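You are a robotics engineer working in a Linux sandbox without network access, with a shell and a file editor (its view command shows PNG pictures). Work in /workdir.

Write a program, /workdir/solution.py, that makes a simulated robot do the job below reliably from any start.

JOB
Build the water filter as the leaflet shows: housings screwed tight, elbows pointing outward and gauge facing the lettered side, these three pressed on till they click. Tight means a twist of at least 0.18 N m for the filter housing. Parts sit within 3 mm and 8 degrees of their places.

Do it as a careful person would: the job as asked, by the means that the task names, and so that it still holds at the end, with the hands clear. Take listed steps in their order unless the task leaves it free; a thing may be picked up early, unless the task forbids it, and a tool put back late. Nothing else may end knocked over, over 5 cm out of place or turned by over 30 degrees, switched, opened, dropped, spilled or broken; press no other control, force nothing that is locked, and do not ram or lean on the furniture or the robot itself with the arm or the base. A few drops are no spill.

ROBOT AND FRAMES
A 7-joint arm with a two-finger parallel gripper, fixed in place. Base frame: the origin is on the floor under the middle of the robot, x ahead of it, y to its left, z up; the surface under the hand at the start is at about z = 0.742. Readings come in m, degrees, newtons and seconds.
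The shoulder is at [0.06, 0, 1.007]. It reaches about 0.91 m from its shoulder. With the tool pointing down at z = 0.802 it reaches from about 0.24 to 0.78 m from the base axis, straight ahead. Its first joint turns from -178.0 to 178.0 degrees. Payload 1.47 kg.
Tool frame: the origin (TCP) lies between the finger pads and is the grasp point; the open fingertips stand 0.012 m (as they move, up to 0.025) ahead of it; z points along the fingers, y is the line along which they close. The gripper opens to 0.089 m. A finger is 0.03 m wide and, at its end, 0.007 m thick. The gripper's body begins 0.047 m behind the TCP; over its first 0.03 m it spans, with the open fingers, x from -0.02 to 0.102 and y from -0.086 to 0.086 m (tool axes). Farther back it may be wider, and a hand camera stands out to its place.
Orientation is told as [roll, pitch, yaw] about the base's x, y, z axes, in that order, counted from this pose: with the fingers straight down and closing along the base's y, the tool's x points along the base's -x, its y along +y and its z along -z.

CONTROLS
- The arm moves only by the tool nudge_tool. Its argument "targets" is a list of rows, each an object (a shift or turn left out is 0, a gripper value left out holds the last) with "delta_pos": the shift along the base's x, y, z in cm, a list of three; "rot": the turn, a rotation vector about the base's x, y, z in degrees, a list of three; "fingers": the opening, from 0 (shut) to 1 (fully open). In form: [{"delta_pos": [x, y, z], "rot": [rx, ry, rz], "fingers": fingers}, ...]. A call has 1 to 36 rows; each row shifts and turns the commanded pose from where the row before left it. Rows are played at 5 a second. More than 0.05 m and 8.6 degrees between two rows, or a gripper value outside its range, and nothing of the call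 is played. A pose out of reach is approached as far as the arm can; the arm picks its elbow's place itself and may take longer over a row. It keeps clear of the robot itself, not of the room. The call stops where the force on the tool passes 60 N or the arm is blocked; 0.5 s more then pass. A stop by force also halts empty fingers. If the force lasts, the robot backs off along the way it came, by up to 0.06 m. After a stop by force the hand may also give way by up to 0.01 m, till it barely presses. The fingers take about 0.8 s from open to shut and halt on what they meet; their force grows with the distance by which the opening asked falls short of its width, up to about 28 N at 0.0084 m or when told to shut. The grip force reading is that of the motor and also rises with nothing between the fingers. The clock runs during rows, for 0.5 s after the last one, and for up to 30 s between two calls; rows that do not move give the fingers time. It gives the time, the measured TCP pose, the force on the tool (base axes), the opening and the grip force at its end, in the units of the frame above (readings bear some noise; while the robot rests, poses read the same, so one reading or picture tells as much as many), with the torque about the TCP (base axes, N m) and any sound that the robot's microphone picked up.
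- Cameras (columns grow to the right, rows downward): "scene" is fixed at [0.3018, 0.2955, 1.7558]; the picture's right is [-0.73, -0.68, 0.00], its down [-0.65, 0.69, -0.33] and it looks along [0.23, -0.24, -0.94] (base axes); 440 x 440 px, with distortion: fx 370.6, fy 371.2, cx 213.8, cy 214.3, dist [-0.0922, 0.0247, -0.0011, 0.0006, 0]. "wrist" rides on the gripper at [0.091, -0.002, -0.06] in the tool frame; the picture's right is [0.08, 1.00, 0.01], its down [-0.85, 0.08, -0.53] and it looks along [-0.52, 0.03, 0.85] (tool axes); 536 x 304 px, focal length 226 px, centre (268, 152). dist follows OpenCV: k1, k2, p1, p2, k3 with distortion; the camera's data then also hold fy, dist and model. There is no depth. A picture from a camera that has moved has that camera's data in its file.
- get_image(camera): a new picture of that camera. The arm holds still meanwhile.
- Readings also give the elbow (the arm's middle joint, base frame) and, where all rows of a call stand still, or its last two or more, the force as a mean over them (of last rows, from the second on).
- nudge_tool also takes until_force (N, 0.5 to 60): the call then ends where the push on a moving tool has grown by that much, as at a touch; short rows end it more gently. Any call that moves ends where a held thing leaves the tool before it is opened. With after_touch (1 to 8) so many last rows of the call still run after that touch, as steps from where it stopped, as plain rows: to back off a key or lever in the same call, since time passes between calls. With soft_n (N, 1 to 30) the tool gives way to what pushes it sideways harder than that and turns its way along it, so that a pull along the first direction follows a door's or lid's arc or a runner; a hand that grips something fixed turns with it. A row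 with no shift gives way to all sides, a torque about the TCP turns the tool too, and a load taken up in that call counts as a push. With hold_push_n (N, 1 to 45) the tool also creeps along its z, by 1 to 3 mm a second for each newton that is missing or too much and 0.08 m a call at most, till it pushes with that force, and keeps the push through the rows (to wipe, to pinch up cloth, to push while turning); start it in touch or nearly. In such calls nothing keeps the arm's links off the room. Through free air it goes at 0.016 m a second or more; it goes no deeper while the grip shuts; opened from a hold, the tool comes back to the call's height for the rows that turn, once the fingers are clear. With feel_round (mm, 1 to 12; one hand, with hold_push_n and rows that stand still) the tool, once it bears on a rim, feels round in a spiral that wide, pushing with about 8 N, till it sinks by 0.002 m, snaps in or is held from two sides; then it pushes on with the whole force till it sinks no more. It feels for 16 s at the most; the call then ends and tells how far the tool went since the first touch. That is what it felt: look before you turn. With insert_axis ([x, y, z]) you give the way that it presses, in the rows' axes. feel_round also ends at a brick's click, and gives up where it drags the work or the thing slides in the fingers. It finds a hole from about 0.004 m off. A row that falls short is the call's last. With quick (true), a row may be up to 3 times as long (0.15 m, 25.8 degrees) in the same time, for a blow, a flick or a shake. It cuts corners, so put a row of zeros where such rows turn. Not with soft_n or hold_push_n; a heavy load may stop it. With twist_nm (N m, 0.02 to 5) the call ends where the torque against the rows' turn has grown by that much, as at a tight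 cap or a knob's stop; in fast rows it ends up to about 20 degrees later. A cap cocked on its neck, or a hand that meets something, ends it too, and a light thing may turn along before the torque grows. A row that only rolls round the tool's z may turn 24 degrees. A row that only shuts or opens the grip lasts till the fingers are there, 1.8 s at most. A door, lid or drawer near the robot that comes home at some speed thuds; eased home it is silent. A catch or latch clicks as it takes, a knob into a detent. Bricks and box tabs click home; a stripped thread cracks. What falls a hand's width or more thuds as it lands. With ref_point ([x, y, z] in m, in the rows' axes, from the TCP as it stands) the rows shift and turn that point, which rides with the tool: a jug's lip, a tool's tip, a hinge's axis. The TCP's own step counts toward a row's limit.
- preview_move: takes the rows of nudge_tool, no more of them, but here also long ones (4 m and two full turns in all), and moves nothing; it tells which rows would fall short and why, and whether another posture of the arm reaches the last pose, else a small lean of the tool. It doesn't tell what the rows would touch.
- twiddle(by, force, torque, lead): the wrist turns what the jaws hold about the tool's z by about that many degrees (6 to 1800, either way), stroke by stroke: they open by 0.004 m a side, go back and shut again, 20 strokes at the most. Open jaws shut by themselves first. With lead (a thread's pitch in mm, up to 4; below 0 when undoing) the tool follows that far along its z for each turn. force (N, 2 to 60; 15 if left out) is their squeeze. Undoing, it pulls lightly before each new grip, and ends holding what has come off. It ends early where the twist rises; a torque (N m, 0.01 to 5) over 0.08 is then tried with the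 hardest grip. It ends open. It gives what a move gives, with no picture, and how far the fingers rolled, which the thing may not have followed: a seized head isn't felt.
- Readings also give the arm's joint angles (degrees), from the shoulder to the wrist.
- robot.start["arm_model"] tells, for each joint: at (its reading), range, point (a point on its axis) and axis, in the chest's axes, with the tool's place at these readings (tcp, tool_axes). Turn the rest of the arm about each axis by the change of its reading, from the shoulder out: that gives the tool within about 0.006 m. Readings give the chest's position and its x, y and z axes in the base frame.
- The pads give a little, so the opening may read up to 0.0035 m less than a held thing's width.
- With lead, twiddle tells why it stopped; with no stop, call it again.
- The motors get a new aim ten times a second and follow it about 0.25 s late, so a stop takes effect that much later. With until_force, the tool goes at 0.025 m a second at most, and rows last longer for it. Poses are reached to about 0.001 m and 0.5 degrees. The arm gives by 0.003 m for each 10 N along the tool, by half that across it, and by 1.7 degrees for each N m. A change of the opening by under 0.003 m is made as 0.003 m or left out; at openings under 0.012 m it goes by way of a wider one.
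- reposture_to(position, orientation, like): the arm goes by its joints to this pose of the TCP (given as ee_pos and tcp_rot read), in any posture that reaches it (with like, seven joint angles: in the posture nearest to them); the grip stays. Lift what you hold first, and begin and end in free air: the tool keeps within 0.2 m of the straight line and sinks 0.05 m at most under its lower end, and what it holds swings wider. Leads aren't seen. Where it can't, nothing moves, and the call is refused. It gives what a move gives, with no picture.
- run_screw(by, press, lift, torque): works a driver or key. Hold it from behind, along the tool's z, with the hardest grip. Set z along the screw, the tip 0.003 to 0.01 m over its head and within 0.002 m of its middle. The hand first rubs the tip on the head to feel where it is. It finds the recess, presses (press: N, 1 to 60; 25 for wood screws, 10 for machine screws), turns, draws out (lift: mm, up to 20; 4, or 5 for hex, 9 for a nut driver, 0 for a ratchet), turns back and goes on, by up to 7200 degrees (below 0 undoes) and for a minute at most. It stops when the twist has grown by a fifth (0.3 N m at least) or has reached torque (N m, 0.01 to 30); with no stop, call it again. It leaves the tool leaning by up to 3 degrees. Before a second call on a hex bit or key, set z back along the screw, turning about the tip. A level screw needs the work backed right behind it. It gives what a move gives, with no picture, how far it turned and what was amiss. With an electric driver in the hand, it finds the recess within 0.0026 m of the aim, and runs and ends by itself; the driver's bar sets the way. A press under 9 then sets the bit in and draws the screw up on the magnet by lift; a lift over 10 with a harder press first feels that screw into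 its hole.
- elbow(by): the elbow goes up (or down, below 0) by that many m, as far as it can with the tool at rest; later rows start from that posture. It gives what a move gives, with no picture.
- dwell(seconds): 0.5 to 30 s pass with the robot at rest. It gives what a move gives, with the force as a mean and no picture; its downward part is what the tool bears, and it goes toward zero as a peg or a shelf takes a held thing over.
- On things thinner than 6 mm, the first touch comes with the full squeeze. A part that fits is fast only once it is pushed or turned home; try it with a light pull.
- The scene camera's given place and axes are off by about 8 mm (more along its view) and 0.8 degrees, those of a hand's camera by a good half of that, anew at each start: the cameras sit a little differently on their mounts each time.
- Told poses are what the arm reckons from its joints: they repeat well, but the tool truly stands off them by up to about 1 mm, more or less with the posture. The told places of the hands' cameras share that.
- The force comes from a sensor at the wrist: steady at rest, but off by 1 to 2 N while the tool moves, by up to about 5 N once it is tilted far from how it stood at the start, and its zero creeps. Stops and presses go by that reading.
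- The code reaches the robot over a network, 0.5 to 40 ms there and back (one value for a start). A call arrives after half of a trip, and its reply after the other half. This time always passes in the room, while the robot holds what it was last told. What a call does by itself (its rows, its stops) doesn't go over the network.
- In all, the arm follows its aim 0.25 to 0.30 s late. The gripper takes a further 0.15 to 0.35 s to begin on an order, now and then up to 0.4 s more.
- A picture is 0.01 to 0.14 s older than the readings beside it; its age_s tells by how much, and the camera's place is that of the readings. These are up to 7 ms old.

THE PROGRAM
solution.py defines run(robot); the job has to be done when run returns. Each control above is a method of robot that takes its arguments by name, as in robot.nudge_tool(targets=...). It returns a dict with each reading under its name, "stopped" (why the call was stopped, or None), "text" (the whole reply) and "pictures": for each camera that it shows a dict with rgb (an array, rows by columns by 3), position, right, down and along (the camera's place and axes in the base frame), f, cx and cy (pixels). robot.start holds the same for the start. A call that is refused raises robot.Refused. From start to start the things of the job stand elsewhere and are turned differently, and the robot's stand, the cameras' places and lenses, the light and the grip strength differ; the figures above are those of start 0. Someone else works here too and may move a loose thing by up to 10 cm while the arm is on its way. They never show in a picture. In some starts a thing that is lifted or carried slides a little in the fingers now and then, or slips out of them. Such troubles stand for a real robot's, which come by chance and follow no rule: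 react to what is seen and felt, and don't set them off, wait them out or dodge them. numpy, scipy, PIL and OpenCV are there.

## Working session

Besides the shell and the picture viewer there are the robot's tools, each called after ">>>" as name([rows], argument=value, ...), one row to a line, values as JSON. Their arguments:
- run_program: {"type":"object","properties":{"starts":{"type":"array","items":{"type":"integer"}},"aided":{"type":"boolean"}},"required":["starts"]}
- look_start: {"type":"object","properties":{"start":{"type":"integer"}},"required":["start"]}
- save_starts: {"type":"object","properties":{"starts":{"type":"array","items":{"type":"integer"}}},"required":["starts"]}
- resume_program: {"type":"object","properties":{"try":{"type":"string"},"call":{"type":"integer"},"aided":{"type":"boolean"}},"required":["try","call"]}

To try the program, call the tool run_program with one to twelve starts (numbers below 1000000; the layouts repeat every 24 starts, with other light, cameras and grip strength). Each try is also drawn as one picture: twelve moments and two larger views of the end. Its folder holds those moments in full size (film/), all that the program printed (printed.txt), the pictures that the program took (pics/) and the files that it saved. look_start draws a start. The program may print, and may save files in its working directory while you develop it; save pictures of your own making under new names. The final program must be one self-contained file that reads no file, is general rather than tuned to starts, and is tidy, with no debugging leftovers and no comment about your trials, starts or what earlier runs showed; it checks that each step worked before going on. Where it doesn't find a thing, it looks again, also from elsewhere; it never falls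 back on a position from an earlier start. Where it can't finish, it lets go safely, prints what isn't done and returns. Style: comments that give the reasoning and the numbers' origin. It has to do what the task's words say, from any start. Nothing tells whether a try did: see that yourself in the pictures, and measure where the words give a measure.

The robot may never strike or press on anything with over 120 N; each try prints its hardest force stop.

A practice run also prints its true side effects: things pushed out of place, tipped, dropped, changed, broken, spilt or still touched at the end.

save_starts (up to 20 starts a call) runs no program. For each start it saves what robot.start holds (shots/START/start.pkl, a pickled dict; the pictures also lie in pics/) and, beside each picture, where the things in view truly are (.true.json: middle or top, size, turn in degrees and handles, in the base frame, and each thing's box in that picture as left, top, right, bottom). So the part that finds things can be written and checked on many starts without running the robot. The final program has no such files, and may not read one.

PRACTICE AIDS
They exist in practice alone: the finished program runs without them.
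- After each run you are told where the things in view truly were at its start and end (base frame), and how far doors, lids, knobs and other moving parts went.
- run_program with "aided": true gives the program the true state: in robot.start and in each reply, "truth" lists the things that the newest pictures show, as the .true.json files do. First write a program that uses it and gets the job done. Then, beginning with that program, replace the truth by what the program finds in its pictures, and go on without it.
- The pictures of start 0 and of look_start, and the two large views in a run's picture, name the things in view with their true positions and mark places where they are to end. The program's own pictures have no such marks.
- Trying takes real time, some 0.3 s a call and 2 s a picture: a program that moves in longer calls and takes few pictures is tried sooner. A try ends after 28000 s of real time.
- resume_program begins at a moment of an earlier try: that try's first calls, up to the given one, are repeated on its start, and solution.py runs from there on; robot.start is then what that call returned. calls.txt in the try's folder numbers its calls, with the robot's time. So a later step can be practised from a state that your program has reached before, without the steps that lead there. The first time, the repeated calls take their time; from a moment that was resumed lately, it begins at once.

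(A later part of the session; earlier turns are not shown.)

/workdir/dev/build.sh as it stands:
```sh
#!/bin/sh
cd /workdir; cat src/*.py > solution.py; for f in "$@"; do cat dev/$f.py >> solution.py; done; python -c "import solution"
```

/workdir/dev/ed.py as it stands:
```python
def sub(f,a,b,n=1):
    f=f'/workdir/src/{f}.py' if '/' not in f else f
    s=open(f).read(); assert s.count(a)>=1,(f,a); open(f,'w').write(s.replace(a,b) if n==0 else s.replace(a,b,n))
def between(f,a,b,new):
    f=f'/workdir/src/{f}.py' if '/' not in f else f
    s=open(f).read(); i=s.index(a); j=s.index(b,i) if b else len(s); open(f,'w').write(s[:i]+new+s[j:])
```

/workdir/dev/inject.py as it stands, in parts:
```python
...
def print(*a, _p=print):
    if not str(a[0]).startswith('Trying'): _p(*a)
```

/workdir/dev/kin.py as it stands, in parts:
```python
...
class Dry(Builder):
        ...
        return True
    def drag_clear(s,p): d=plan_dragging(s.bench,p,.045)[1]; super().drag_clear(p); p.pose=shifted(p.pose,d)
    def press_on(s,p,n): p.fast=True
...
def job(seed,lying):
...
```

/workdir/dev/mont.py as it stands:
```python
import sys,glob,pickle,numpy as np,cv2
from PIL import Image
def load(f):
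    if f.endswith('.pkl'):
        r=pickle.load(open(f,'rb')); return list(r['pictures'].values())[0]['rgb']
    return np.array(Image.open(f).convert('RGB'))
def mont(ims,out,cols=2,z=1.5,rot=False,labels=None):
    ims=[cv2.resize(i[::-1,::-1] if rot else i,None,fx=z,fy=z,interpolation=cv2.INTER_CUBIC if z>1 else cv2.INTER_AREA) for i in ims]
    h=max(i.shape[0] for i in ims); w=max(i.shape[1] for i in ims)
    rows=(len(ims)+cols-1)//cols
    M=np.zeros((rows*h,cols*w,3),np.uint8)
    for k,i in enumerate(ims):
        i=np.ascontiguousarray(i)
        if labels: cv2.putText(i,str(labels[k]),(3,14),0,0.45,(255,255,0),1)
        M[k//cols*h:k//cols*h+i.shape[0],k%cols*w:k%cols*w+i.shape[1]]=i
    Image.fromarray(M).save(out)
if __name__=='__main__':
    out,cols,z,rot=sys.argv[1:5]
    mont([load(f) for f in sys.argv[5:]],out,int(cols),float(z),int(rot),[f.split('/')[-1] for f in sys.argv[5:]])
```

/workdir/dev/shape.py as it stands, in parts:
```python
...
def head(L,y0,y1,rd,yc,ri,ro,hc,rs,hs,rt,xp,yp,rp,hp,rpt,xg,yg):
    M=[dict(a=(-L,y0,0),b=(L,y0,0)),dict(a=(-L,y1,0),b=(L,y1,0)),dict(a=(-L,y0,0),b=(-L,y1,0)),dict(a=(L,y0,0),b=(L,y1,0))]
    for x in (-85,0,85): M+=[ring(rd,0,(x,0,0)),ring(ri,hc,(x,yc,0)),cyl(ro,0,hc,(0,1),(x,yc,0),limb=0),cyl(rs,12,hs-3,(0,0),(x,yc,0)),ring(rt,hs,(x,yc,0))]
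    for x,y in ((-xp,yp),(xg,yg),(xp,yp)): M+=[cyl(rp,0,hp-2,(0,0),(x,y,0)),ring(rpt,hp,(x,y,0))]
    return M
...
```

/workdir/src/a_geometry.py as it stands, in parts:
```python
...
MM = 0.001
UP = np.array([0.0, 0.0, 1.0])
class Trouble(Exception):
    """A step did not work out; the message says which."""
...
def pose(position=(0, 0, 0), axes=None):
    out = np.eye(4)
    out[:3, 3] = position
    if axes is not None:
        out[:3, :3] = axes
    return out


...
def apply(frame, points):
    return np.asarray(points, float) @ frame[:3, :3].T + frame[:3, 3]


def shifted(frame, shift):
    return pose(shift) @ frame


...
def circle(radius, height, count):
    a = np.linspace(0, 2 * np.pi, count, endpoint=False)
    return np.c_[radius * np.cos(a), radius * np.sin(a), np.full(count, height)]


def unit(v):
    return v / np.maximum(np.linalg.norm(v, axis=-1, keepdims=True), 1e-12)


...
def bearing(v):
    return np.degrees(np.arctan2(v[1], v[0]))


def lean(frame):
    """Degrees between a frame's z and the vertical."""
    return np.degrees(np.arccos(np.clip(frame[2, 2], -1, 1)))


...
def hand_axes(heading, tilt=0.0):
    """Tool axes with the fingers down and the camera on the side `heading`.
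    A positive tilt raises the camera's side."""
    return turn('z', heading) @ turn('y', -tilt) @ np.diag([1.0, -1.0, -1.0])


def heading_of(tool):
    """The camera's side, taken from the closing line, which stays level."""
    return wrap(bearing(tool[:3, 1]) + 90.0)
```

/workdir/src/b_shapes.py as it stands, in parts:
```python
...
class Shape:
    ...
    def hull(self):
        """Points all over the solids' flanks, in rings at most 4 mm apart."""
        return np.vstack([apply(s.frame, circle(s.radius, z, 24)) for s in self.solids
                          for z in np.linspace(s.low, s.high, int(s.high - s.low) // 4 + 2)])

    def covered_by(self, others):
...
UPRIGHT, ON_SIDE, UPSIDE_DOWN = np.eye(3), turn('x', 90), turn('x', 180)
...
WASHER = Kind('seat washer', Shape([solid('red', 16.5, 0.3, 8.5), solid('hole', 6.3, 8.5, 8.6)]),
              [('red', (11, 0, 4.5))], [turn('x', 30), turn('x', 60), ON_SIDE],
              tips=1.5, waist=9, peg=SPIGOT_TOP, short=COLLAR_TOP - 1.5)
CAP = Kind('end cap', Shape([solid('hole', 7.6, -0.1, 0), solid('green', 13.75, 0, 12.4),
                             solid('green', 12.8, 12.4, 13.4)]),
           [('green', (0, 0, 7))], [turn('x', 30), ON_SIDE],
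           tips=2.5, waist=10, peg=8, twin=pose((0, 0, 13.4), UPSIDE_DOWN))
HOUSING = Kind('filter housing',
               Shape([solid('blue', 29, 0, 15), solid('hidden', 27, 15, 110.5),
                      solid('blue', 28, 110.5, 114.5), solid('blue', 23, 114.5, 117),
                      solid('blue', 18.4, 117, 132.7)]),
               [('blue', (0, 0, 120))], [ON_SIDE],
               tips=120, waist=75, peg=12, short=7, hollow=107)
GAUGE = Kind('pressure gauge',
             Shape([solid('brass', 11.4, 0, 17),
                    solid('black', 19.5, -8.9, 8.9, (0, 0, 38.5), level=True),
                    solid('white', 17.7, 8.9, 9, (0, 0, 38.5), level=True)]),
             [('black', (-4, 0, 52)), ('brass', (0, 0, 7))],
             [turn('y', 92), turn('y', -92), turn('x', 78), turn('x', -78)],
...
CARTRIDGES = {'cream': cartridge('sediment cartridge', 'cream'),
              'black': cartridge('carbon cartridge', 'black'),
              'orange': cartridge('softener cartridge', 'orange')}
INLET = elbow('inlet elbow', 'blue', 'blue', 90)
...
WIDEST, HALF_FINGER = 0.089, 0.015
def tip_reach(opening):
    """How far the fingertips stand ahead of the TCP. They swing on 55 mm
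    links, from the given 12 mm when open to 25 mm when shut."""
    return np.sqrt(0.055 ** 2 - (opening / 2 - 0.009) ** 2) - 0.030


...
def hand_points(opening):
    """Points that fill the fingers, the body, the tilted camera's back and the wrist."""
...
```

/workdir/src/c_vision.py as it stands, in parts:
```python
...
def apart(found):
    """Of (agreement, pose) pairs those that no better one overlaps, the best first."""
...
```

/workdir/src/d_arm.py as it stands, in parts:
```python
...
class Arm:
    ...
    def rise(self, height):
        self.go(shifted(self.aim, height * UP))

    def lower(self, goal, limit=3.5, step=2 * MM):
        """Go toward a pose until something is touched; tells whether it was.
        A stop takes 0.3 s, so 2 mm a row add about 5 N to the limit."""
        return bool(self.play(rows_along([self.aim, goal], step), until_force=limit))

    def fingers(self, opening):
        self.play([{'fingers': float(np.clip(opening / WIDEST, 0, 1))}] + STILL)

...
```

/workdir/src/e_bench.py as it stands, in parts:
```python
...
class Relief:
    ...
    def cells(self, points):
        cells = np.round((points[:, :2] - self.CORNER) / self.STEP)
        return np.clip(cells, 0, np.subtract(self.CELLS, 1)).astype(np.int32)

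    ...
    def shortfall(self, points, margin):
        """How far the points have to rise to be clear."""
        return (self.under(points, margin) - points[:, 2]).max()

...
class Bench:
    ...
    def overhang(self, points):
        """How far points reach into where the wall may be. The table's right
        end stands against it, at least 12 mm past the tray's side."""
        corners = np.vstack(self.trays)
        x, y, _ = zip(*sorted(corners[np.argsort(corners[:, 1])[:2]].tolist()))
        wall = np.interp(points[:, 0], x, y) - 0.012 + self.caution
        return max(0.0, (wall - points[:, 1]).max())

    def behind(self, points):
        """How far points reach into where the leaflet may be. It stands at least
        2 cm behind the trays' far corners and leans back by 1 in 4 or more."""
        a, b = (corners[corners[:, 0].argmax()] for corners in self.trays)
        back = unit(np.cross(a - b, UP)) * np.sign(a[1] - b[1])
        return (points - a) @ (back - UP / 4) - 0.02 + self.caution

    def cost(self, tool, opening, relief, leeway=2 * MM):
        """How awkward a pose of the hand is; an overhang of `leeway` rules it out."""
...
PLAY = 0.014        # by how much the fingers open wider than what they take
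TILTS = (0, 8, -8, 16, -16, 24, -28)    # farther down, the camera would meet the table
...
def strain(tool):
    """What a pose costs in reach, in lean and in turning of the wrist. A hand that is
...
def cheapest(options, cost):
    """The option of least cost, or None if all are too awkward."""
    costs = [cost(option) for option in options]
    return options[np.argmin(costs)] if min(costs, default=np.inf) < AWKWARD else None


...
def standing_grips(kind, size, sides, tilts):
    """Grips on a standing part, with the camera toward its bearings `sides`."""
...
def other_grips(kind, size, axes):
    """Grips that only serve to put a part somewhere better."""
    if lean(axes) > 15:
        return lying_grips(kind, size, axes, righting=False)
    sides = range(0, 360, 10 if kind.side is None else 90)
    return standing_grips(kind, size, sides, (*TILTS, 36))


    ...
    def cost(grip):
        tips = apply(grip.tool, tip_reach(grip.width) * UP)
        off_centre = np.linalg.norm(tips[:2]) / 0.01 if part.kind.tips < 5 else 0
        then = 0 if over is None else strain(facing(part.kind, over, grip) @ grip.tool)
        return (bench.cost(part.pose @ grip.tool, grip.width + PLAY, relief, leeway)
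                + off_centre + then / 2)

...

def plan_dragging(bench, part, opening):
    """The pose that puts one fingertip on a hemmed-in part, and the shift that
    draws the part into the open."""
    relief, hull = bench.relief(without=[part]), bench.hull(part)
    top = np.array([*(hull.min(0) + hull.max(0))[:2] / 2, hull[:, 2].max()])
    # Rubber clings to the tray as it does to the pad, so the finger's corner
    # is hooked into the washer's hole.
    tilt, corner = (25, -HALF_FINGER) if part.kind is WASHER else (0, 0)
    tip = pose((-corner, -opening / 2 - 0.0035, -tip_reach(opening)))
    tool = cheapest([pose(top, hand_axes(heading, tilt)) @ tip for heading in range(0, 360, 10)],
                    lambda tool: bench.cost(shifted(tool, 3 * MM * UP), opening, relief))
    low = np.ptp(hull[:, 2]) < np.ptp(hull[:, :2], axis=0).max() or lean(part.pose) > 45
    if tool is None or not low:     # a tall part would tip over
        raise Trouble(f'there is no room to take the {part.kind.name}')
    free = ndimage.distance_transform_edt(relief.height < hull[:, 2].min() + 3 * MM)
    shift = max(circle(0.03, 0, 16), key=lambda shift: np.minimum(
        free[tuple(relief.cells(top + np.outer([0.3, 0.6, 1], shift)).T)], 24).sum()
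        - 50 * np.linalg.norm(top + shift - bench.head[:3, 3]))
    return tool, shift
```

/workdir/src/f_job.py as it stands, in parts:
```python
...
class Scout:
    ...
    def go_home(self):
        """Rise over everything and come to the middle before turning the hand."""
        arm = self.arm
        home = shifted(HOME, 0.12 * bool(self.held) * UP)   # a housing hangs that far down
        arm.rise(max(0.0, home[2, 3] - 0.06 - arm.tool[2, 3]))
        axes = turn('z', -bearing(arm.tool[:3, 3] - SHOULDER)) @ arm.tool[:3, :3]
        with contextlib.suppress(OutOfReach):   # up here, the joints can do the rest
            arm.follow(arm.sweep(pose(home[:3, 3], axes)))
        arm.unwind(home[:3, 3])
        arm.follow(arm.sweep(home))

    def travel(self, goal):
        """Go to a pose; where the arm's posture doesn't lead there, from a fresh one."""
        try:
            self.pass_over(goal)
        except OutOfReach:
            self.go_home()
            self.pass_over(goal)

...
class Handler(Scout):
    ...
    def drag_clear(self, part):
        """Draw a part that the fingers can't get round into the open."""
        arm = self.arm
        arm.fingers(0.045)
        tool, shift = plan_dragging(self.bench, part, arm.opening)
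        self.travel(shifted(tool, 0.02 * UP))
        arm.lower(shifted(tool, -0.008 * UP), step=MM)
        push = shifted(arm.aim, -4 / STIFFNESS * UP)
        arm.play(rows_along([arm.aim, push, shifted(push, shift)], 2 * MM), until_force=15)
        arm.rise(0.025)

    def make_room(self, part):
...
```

View /workdir/tmp/m.png

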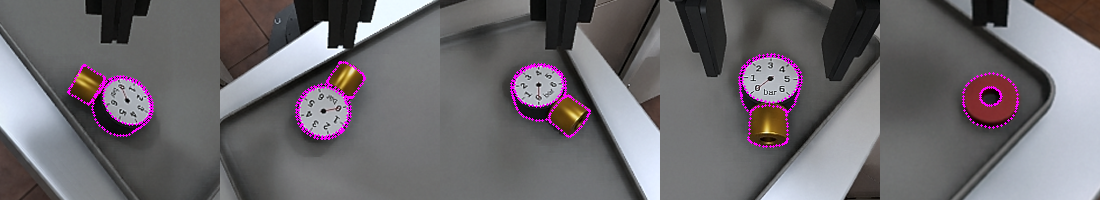

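```bash
cd /workdir && python - <<'E'
import sys; sys.path.insert(0,'dev')
from ed import *
between('e_bench','def plan_dragging(',None,'''def plan_dragging(bench, part, opening):
    """The pose from which a fingertip draws a hemmed-in part into the open, and the shift."""
    relief, crowded, hull = bench.relief(without=[part]), bench.relief(), bench.hull(part)
    top = np.array([*(hull.min(0) + hull.max(0))[:2] / 2, hull[:, 2].max()])
    free = ndimage.distance_transform_edt(relief.height < hull[:, 2].min() + 3 * MM)

    def narrowness(way):
        room = free[tuple(relief.cells(top + np.outer([0.01, 0.02, 0.03], way)).T)]
        return 1.5 * way @ unit(top - bench.head[:3, 3]) - np.minimum(room, 24).sum()

    def hooks(way):
        """The washer is lower than a tray's rim, so a finger's corner goes into its
        hole, with the steep side ahead."""
        corner = pose((HALF_FINGER, -opening / 2 - 0.0035, -tip_reach(opening)))
        for side in range(70, 300, 10):
            yield pose(top, hand_axes(bearing(way) + side, 25)) @ corner

    def pushes(way):
        """For the others, the fingers come down behind them as far as there is room."""
        rear = top + ((hull - top) @ way).min() * way
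        for side, distance in itertools.product(range(0, 360, 30), (0.013, 0.021)):
            tool = pose(rear - distance * way, hand_axes(bearing(way) + side))
            tool[2, 3] += crowded.shortfall(apply(tool, hand_points(opening)), 2.5 * MM)
            if tool[2, 3] - tip_reach(opening) < top[2] - 2 * MM:
                yield tool

    if not part.stands or part.kind.height < 40:    # a taller part would tip over
        for way in sorted(circle(1, 0, 16), key=narrowness)[:6]:
            tool = cheapest(list(hooks(way) if part.kind is WASHER else pushes(way)),
                            lambda tool: bench.cost(shifted(tool, 3 * MM * UP), opening, relief))
            if tool is not None:
                return tool, 0.04 * way
    raise Trouble(f'there is no room to take the {part.kind.name}')


''')
between('f_job','''        arm.fingers(0.045)
''','''        arm.rise(0.025)
''','''        arm.fingers(opening)
        self.travel(shifted(tool, 0.02 * UP))
        arm.lower(shifted(tool, -0.008 * UP), step=MM)
        arm.rise(MM)        # a finger that presses would take the tray along
        arm.lower(shifted(arm.aim, shift), limit=6)
''')
sub('f_job','''        arm = self.arm
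        arm.fingers(opening)
''','''        arm, opening = self.arm, 0.045 if part.kind is WASHER else 0
        tool, shift = plan_dragging(self.bench, part, opening)
        arm.fingers(opening)
''')
sub('/workdir/dev/kin.py','plan_dragging(s.bench,p,.045)[1]','plan_dragging(s.bench,p,.045*(p.kind is WASHER))[1]*.8')
E
tail -c 120 keep/src_038/e_bench.py | od -c | tail -3; cat dev/mkresume.py; dev/build.sh && python dev/lint.py; dev/build.sh debug; python dev/mkresume.py 038_start103 123 15
```

```text
0000140               r   e   t   u   r   n       t   o   o   l   ,    
0000160   s   h   i   f   t  \n  \n  \n
0000170
# mkresume.py RUN VIEW [nsteps] : appends to solution.py a start-up from the state at that view; prints the call to resume at
from util import *
import base64
V=load_run(sys.argv[1]); v=V[int(sys.argv[2])]; n=int(sys.argv[3]) if len(sys.argv)>3 else 15
L=open(f'/workdir/runs/{sys.argv[1]}/log.txt').read().split('\n')
done=sum(l.startswith('> mount_part') and int(l.split()[-1][:-1])<v['n'] for l in L)-1
S={k:v[k] for k in ('mount','head','size','trays','parts','lost','held','grip')}
open('/workdir/solution.py','a').write(f'''

import base64
_R = pickle.loads(base64.b64decode({base64.b64encode(pickle.dumps(S))!r}))
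def _survey(self):
    self.mount = _R['mount']; b = self.bench = Bench(_R['head'], _R['size']); b.trays = _R['trays']
    K = {{k.name: k for k in [WASHER, CAP, HOUSING, GAUGE, INLET, OUTLET, *CARTRIDGES.values()]}}
    b.parts = [Part(K[n], P, s, lost=l) for (n, P, s), l in zip(_R['parts'], _R['lost'])]
    st = _leaflet(CARTRIDGES.values())[{done}]; kind, seat = st.kind, st.seat; log('resumed')
    if _R['held'] is not None: self.held, self.grip = b.parts[_R['held']], Grip(*_R['grip']); self.origin = self.held.pose; self.withdraw()
    for p in b.parts:
        if p.kind is kind and p.seat is not None and np.allclose(p.seat, seat): self.settle(p); _R['skip'] = 1
    return CARTRIDGES.values()
Builder.survey = _survey; _leaflet = leaflet
def leaflet(c): return _leaflet(c)[{done} + _R.get('skip', 0):{done + n}]
''')
print('call',v['n'])
call 663
```

>>> resume_program(try="038_start103", call=663, aided=true)

```text
start 103: the program ran to its end; ended at 1578 s after 98 calls; force stops 0; side effects: none; picture: runs/039_start103/film.png
truly, at the start (base frame, m): filter head middle [0.547, 0.041, 0.777], turned -105.0 degrees; seat washer middle [0.425, 0.456, 0.755], turned 95.0 degrees; end cap middle [0.499, 0.457, 0.757], turned 106.0 degrees; sediment cartridge middle [0.608, 0.443, 0.8], turned -176.0 degrees; seat washer middle [0.439, 0.367, 0.755], turned 134.0 degrees; end cap middle [0.502, 0.386, 0.757], turned -26.0 degrees; carbon cartridge middle [0.579, 0.384, 0.8], turned -113.0 degrees; seat washer middle [0.437, 0.284, 0.755], turned 86.0 degrees; end cap middle [0.511, 0.282, 0.757], turned -17.0 degrees; softener cartridge middle [0.598, 0.281, 0.8], turned 62.0 degrees; inlet elbow middle [0.382, -0.161, 0.768], turned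 -37.0 degrees; outlet elbow middle [0.338, -0.3, 0.768], turned -3.0 degrees; filter housing middle [0.508, -0.183, 0.822], turned 69.0 degrees; filter housing middle [0.519, -0.258, 0.822], turned 25.0 degrees; parts tray middle [0.532, 0.363, 0.753], turned -91.0 degrees
truly, at the end (base frame, m): filter head middle [0.547, 0.041, 0.777], turned -105.0 degrees; sediment cartridge middle [0.589, 0.124, 0.839], turned 130.0 degrees; carbon cartridge middle [0.565, 0.037, 0.839], turned -163.0 degrees; softener cartridge middle [0.542, -0.052, 0.839], turned 38.0 degrees; inlet elbow middle [0.541, 0.185, 0.798], turned -106.0 degrees; outlet elbow middle [0.47, -0.081, 0.798], turned -107.0 degrees; filter housing middle [0.589, 0.124, 0.852], turned -148.0 degrees; pressure gauge middle [0.492, 0.008, 0.811], turned -105.0 degrees; filter housing middle [0.565, 0.036, 0.852], turned 128.0 degrees; filter housing middle [0.542, -0.052, 0.852], turned 24.0 degrees; parts tray middle [0.46, -0.261, 0.753], turned -102.0 degrees
The filter is built.
```

```bash
cd /workdir && grep -E "found|drag_clear|  park|!!|grip head" runs/039_start103/log.txt | cut -c1-110; n=$(grep -m1 drag_clear runs/039_start103/log.txt | grep -o '[0-9]*'); dev/calls 039_start103 $((n+4)) $((n+7)) 110;  dev/build.sh debug; python dev/mkresume.py 038_start85 29 1
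```

```text
   found pressure gauge [[0.68], []] cpu 0 [[327.0, -243.0, 765.0, 95]]
  drag_clear pressure gauge (call 10)
   found pressure gauge [[0.72], []] cpu 0 [[341.0, -247.0, 765.0, 94]]
   grip heading 112 tilt 8 w 42.4 tips [-5.   0.2 39. ]
  park pressure gauge (call 35)
   grip heading 6 tilt -28 w 42.4 tips [-2.9  0.2 38.9]
  park pressure gauge (call 50)
   grip heading 149 tilt -8 w 41.9 tips [ 0.   0.  25.7]
14 29 until_force: 3.5 [.3024 -.2724 .789] [-.1 -.1 -179.8] F [-.6 .3 .0] T [-.02 -.07 .01] w .0 22.1 -49.3  Q
15 3  [.3024 -.2724 .7901] [-.1 -.1 -179.9] F [-.45 .21 .04] T [-.02 -.07 .01] w .0 21.5 -49.1  Q [-11 1 -37 1
16 20 until_force: 6 [.3205 -.2725 .7903] [-.1 -.1 -179.8] F [-.4 .2 .0] T [-.01 -.05 -.01] w .0 21.3 -49.1 ["
17 5  [.3197 -.2722 .8141] [-.1 -.1 -179.9] F [-.57 .24 .02] T [-.01 -.06 -.01] w .0 21.7 -45.0  Q [-10 -2 -36
call 94
```

>>> resume_program(try="038_start85", call=94, aided=true)

```text
start 85: the program ran to its end; ended at 302 s after 52 calls; force stops 0; side effects: none; picture: runs/040_start85/film.png
truly, at the start (base frame, m): filter head middle [0.6, -0.093, 0.775], turned -90.0 degrees; seat washer middle [0.523, 0.331, 0.755], turned 9.0 degrees; end cap middle [0.625, 0.3, 0.757], turned -92.0 degrees; sediment cartridge middle [0.677, 0.146, 0.796], turned -13.0 degrees; seat washer middle [0.509, 0.235, 0.755], turned 121.0 degrees; end cap middle [0.59, 0.239, 0.757], turned 48.0 degrees; carbon cartridge middle [0.705, 0.256, 0.796], turned 127.0 degrees; seat washer middle [0.496, 0.14, 0.755], turned -137.0 degrees; end cap middle [0.6, 0.161, 0.757], turned 179.0 degrees; softener cartridge middle [0.702, 0.197, 0.796], turned -93.0 degrees; inlet elbow middle [0.421, -0.485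, 0.767], turned 108.0 degrees; outlet elbow middle [0.442, -0.326, 0.767], turned 56.0 degrees; filter housing middle [0.59, -0.311, 0.816], turned 67.0 degrees; pressure gauge middle [0.499, -0.412, 0.779], turned 118.0 degrees; filter housing middle [0.588, -0.407, 0.816], turned -164.0 degrees; filter housing middle [0.598, -0.479, 0.816], turned -10.0 degrees
truly, at the end (base frame, m): filter head middle [0.6, -0.093, 0.775], turned -90.0 degrees; seat washer middle [0.617, -0.009, 0.782], turned -78.0 degrees; end cap middle [0.628, 0.291, 0.757], turned -90.0 degrees; sediment cartridge middle [0.684, 0.14, 0.796], turned -11.0 degrees; seat washer middle [0.617, -0.093, 0.782], turned 121.0 degrees; end cap middle [0.595, 0.23, 0.757], turned 50.0 degrees; carbon cartridge middle [0.709, 0.25, 0.796], turned 129.0 degrees; seat washer middle [0.617, -0.177, 0.782], turned -145.0 degrees; end cap middle [0.607, 0.152, 0.757], turned -179.0 degrees; softener cartridge middle [0.708, 0.191, 0.796], turned -91.0 degrees; inlet elbow middle [0.421, -0.485, 0.767], turned 108.0 degrees; outlet elbow middle [0.442, -0.326, 0.767], turned 56.0 degrees; filter housing middle [0.59, -0.311, 0.816], turned 67.0 degrees; pressure gauge middle [0.499, -0.412, 0.779], turned 118.0 degrees; filter housing middle [0.588, -0.407, 0.816], turned -164.0 degrees; filter housing middle [0.598, -0.479, 0.816], turned -10.0 degrees
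The filter is built.
```

```bash
cd /workdir && grep -E "found|drag_clear|  park|!!|grip head" runs/040_start85/log.txt | cut -c1-110; n=$(grep -m1 drag_clear runs/040_start85/log.txt | grep -o '[0-9]*'); dev/calls 040_start85 $((n+4)) $((n+7)) 150; dev/calls 039_start103 16 16 260
```

```text
   found seat washer [[1.0], [1.0]] cpu 0 [[523.0, 331.0, 751.0, 0]]
  drag_clear seat washer (call 11)
   found seat washer [[1.0], [1.0]] cpu 0 [[527.0, 318.0, 751.0, 0]]
   grip heading 90 tilt 0 w 32.5 tips [-0.  -7.   1.5]
15 29 until_force: 3.5 [.5083 .3527 .7839] [.2 24.9 -137.4] F [.0 .0 .4] T [-.01 .03 .0] w .0445 .1 -23.9 ["stopped in row 26: the force on the tool c
16 3  [.5085 .3528 .7848] [.2 25.0 -137.4] F [.1 -.21 .21] T [.04 .02 .02] w .0445 .0 -24.0  Q [42 26 -1 127 23 3 -24] E [.19 .12 1.25]
17 21 until_force: 6 [.5137 .3378 .785] [.2 24.9 -137.4] F [.1 -.3 .5] T [.03 .03 .01] w .0445 .0 -26.2 ["stopped in row 11: the force on the tool cha
18 5  [.5133 .3389 .8096] [.2 25.0 -137.4] F [-.03 -.11 .57] T [.01 .01 -.01] w .0445 .2 -24.2  Q [41 22 -2 128 21 6 -24] E [.18 .1 1.26]
16 20 until_force: 6 [.3205 -.2725 .7903] [-.1 -.1 -179.8] F [-.4 .2 .0] T [-.01 -.05 -.01] w .0 21.3 -49.1 ["stopped in row 11: the force on the tool changed by as much as was asked; the commanded pose now lies on the rows line as far along as the tool got"] 
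```

```bash
cd /workdir && dev/build.sh && python dev/lint.py; awk 'length>100' solution.py; cp -r src keep/src_041; grep -nEi "debug|truth|pickle|open\(|trial|start [0-9]|earlier run|TODO|sleep" solution.py; grep -n "print(" solution.py; wc -l solution.py; md5sum solution.py; (timeout 280 python dev/kin.py 100 114 lying > tmp/a.txt 2>&1 & timeout 280 python dev/kin.py 114 128 lying > tmp/b.txt 2>&1; wait); cut -c1-260 tmp/a.txt tmp/b.txt
```

```text
1557:                print(f'Looking again: {trouble}.')
2019:                print(f'Trying again: {trouble}.')
2026:        print('Not done: the hand could not be taken clear.')
2035:        print('The filter is built.')
2038:        print(f'Not done: {trouble}. Still to mount: {left}.')
2040 solution.py
fd668bf7dfd6f49074cc24dbc3085539  solution.py
101 ok head [0.55 0.12] trays [0.53 0.61] end cap [0.44 0.45] takes 16  {'flip': 1, 'short 140:travel<park<fetch:end_cap[42,19,4,128,-175,29,175]': 1} 
102 ok head [ 0.49 -0.07] trays [0.57 0.62] pressure gauge [ 0.6  -0.42] takes 19   
105 ok head [0.53 0.04] trays [0.66 0.47] outlet elbow [ 0.35 -0.31] takes 18  {'flip': 1} 
108 ok head [0.5 0.1] trays [0.58 0.47] filter housing [ 0.53 -0.34] takes 19  {'flip': 1, 'short 211:go_home<approach<fetch:filter_housing[-158,-66,115,53,175,-95,-81]': 1, 'far reposture': 1} 
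111 ok head [ 0.56 -0.07] trays [0.49 0.56] end cap [0.48 0.18] takes 18  {'flip': 2} 
112 ok head [ 0.5  -0.08] trays [0.63 0.62] filter housing [ 0.63 -0.33] takes 19  {'flip': 1, 'short 185:travel<park<fetch:filter_housing[19,18,-2,127,175,26,-175]': 1} 
113 ok head [ 0.53 -0.09] trays [0.48 0.48] filter housing [ 0.6  -0.37] takes 16  {'flip': 1, 'short 144:travel<park<fetch:filter_housing[-34,13,2,126,-175,22,175]': 1} 
done 100 114 lying 247
116 FAIL filter_housing there is no room to take the filter housing head [ 0.62 -0.07] trays [0.63 0.65] end cap [0.6  0.19] takes 13 {'there is no room to take the filter housing.': 8}  
119 ok head [0.49 0.12] trays [0.6  0.62] filter housing [ 0.61 -0.19] takes 19  {'flip': 1} 
120 ok head [0.53 0.09] trays [0.46 0.5 ] filter housing [ 0.57 -0.26] takes 18  {'flip': 1} 
121 ok head [0.54 0.04] trays [0.51 0.62] end cap [0.45 0.38] takes 17  {'flip': 1} 
123 ok head [0.46 0.05] trays [0.46 0.5 ] softener cartridge [0.5  0.36] takes 19  {'flip': 1, 'short 70:travel<park<fetch:softener_cartridge[35,12,-4,132,175,26,-175]': 1} 
124 ok head [0.58 0.08] trays [0.62 0.65] end cap [0.62 0.44] takes 20  {'flip': 1} 
125 ok head [0.46 0.09] trays [0.55 0.53] pressure gauge [ 0.47 -0.19] takes 18  {'flip': 1} 
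126 ok head [ 0.61 -0.11] trays [0.65 0.46] seat washer [0.62 0.24] takes 16   {'leaf': (0.026, '19:lower<put_on:seat_washer')}
127 FAIL pressure_gauge the pressure gauge is not to be seen head [ 0.55 -0.1 ] trays [0.49 0.51] pressure gauge [ 0.51 -0.36] takes 15 {'the fingers missed the pressure gauge.': 1, 'the pressure gauge is not to be seen.': 7}  
done 114 128 lying 263
```

```bash
cd /workdir && cat > tmp/k2.py <<'E'
import sys; sys.path.insert(0,'dev')
from kin import *
import util
_t=Dry.take
def t(s,p,g):
    if p.kind is GAUGE: print('take',lean(p.pose).round(),'w',g.width,'tips',apply(g.tool,tip_reach(g.width)*UP)*1e3,'opening',s.arm.opening,'tilt',lean(p.pose@g.tool).round(),file=sys.stderr)
    _t(s,p,g)
Dry.take=t
_m=Dry.make_room
def m(s,p):
    if not hasattr(m,'x'):
        m.x=1; B=s.bench; rel=B.relief([p]); R=[]
        for g in other_grips(p.kind,B.size,p.pose[:3,:3]):
            T=p.pose@g.tool; pts=apply(T,hand_points(round(g.width+PLAY,3)))
            if strain(T)<99: R.append((round(B.cost(T,g.width+PLAY,rel,.009),1),round(strain(T),1),round(B.overhang(pts)*1e3),round(B.behind(pts).max()*1e3),round(heading_of(T)),round(lean(T))))
        print(p.kind.name,p.pose[:3,3],np.linalg.norm(p.pose[:2,3]),np.array(sorted(R)[:4]),file=sys.stderr)
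    _m(s,p)
Dry.make_room=m
job(int(sys.argv[1]),True)
E
python tmp/k2.py 116 2>&1 | cut -c1-200 & python tmp/k2.py 127 2>&1 | cut -c1-200; wait
```

```text
take 78.0 w 0.00010710020194326132 tips [ 9.59 11.74 36.06] opening 0.014107100201943262 tilt 164.0
127 FAIL pressure_gauge the pressure gauge is not to be seen head [ 0.55 -0.1 ] trays [0.49 0.51] pressure gauge [ 0.51 -0.36] takes 15 {'the fingers missed the pressure gauge.': 1, 'the pressure gaug
filter housing [ 0.72 -0.48  0.75] 0.8653317687885235 [[  18.     6.9    8.  -138.   143.   152. ]
 [  29.4    6.9   17.  -143.   153.   152. ]]
116 FAIL filter_housing there is no room to take the filter housing head [ 0.62 -0.07] trays [0.63 0.65] end cap [0.6  0.19] takes 13 {'there is no room to take the filter housing.': 8}  
```

```bash
cd /workdir && python - <<'E'
import sys; sys.path.insert(0,'dev')
from ed import *
sub('b_shapes','''        """Points all over the solids' flanks, in rings at most 4 mm apart."""
        return np.vstack([apply(s.frame, circle(s.radius, z, 24)) for s in self.solids
                          for z in np.linspace(s.low, s.high, int(s.high - s.low) // 4 + 2)])
''','''        """Points on the solids' flanks, in rings at most 4 mm apart, and on their ends."""
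        flanks = [apply(s.frame, circle(s.radius, z, 24)) for s in self.solids
                  for z in np.linspace(s.low, s.high, int(s.high - s.low) // 4 + 2)]
        ends = [apply(s.frame, circle(s.radius / 2, z, 8)) for s in self.solids
                for z in (s.low, s.high)]
        return np.vstack(flanks + ends)
''')
sub('e_bench','(*TILTS, 36))','(*TILTS, 36, -40))')
E
cat > tmp/w.py <<'E'
import sys,glob,pickle
for f in sorted(glob.glob(sys.argv[1]+'/*.py')): exec(open(f).read())
R={}
for k in [WASHER,CAP,HOUSING,GAUGE,INLET,CARTRIDGES['black']]:
  for size in (.94e-3,1e-3,1.07e-3):
    for i,ax in enumerate([UPRIGHT,*k.rests,UPSIDE_DOWN]):
        for f in (useful_grips,other_grips):
            if i==0 and f is other_grips: G=standing_grips(k,size,(0,90),TILTS); f(k,size,ax)
            else: G=f(k,size,ax)
            R[k.name,size,i,f.__name__]=np.array([g.width for g in G])*1e3
pickle.dump(R,open(sys.argv[2],'wb'))
E
python tmp/w.py keep/src_041 tmp/w0.pkl; python tmp/w.py src tmp/w1.pkl; python - <<'E'
import pickle,numpy as np
a,b=(pickle.load(open(f'/workdir/tmp/w{i}.pkl','rb')) for i in (0,1))
for k in a:
    d=abs(a[k]-b[k])>.3
    if d.any(): print(k,np.unique(a[k][d].round()),np.unique(b[k][d].round()))
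print({n:(round(min(v.min() for k,v in b.items() if k[0]==n)),round(max(v.max() for k,v in b.items() if k[0]==n))) for n in {k[0] for k in b}})
E
python tmp/k2.py 116 2>&1 | cut -c1-200 & python tmp/k2.py 127 2>&1 | cut -c1-200; wait
```

```text
('pressure gauge', 0.001, 3, 'other_grips') [0.] [18.]
('pressure gauge', 0.001, 4, 'other_grips') [0.] [18.]
('pressure gauge', 0.00107, 3, 'useful_grips') [0.] [19.]
('pressure gauge', 0.00107, 3, 'other_grips') [0.] [19.]
('pressure gauge', 0.00107, 4, 'useful_grips') [0.] [19.]
('pressure gauge', 0.00107, 4, 'other_grips') [0.] [19.]
('pressure gauge', 0.00107, 5, 'useful_grips') [17.] [32.]
('pressure gauge', 0.00107, 5, 'other_grips') [ 0. 17.] [19. 32.]
{'filter housing': (34, 58), 'carbon cartridge': (34, 40), 'inlet elbow': (19, 33), 'pressure gauge': (17, 46), 'seat washer': (31, 35), 'end cap': (26, 29)}
take 78.0 w 0.019170936147842058 tips [ 0.05 11.74 36.06] opening 0.033170936147842056 tilt 164.0
take 0.0 w 0.041769078757868144 tips [ 0.    0.   25.65] opening 0.05576907875786814 tilt 172.0
127 ok head [ 0.55 -0.1 ] trays [0.49 0.51] pressure gauge [ 0.51 -0.36] takes 16  {'flip': 1, 'short 255:travel<approach<fetch:pressure_gauge[-48,78,74,26,98,-93,-94]': 1} 
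filter housing [ 0.72 -0.48  0.75] 0.8653317687885235 [[  18.     6.9    8.  -138.   143.   152. ]
 [  29.4    6.9   17.  -143.   153.   152. ]]
116 FAIL filter_housing there is no room to take the filter housing head [ 0.62 -0.07] trays [0.63 0.65] end cap [0.6  0.19] takes 13 {'there is no room to take the filter housing.': 8}  
```

```bash
cd /workdir && sed -i 's/(\*TILTS, 36, -40))/(*TILTS, 36, -36))/' src/e_bench.py && python tmp/k2.py 116 2>&1 | cut -c1-250; (timeout 500 python dev/kin.py 130 156 lying > tmp/a.txt 2>&1 & timeout 500 python dev/kin.py 156 182 lying > tmp/b.txt 2>&1; wait); grep -hE "FAIL|done|hit|wall|leaf|wrist|Error" tmp/a.txt tmp/b.txt | cut -c1-300
```

```text
filter housing [ 0.72 -0.48  0.75] 0.8653317687885235 [[  18.     6.9    8.  -138.   143.   152. ]
 [  29.4    6.9   17.  -143.   153.   152. ]]
116 FAIL filter_housing there is no room to take the filter housing head [ 0.62 -0.07] trays [0.63 0.65] end cap [0.6  0.19] takes 13 {'there is no room to take the filter housing.': 8}  
130 ok head [ 0.51 -0.  ] trays [0.47 0.51] end cap [0.51 0.28] takes 17  {'flip': 1, 'short 101:travel<park<fetch:end_cap[38,14,-4,132,175,23,-175]': 1} {'wrist': (0.002, '109:lower<park<fetch:end_cap')}
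131 ok head [0.46 0.05] trays [0.58 0.56] outlet elbow [ 0.49 -0.32] takes 18  {'flip': 2, 'short 273:travel<park<fetch:outlet_elbow[-38,17,4,128,-175,24,175]': 1, 'short 285:travel<approach<fetch:outlet_elbow[-31,79,-48,26,-116,-95,53]': 1} {'armwall': (0.025, '285:travel<approach<fetch:outlet_elbo
142 FAIL inlet_elbow a pose is out of reach head [ 0.58 -0.1 ] trays [0.47 0.59] inlet elbow [ 0.49 -0.44] takes 24 {'a pose is out of reach.': 8} {'flip': 1, 'short 260:travel<park<fetch:inlet_elbow[-41,20,-3,129,175,30,-175]': 1, 'short 278:travel<line_up<put_on:inlet_elbow[8,1,-5,127,1,44,175]': 
149 FAIL inlet_elbow a pose is out of reach head [ 0.55 -0.09] trays [0.5 0.5] end cap [0.47 0.24] takes 23 {'a pose is out of reach.': 8} {'short 265:travel<line_up<put_on:inlet_elbow[-6,0,9,136,2,36,175]': 1, 'short 272:travel<line_up<put_on:inlet_elbow[-18,0,22,136,2,36,175]': 1, 'short 300:trave
157 FAIL carbon_cartridge there is no room to take the carbon cartridge head [ 0.47 -0.05] trays [0.63 0.53] carbon cartridge [0.77 0.28] takes 4 {'there is no room to take the carbon cartridge.': 8}  
163 ok head [0.56 0.08] trays [0.46 0.57] end cap [0.46 0.41] takes 16  {'flip': 1, 'short 129:travel<park<fetch:end_cap[42,18,5,128,-175,28,175]': 1} {'wrist': (0.001, '138:lower<park<fetch:end_cap')}
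166 ok head [0.47 0.06] trays [0.49 0.6 ] end cap [0.44 0.32] takes 17  {'flip': 1, 'short 101:travel<park<fetch:end_cap[38,15,-2,129,175,23,-175]': 1} {'wrist': (0.001, '109:lower<park<fetch:end_cap')}
180 ok head [0.47 0.03] trays [0.59 0.57] end cap [0.47 0.4 ] takes 19   {'wall': (0.0, '242:travel<park<fetch:inlet_elbow')}
done 156 182 lying 491
```

```bash
cd /workdir && sed -i 's/(\*TILTS, 36, -36))/(*TILTS, 36))/' src/e_bench.py && dev/build.sh && python dev/lint.py; awk 'length>100' solution.py; rm -r keep/src_041; cp -r src keep/src_041; md5sum solution.py; tail -18 solution.py
```

```text
ebf2ca91d01294d11e64e14a9cf69ee7  solution.py
            with contextlib.suppress(Trouble):
                self.withdraw()
                return
        print('Not done: the hand could not be taken clear.')


def run(robot):
    builder = Builder(robot)
    steps = leaflet(CARTRIDGES.values())
    try:
        steps = leaflet(builder.survey())
        builder.build(steps)
        print('The filter is built.')
    except (Trouble, ValueError) as trouble:    # the latter: a fit with nothing to go by
        left = ', '.join(step.kind.name for step in steps if not step.done)
        print(f'Not done: {trouble}. Still to mount: {left}.')
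    finally:
        builder.stand_clear()
```

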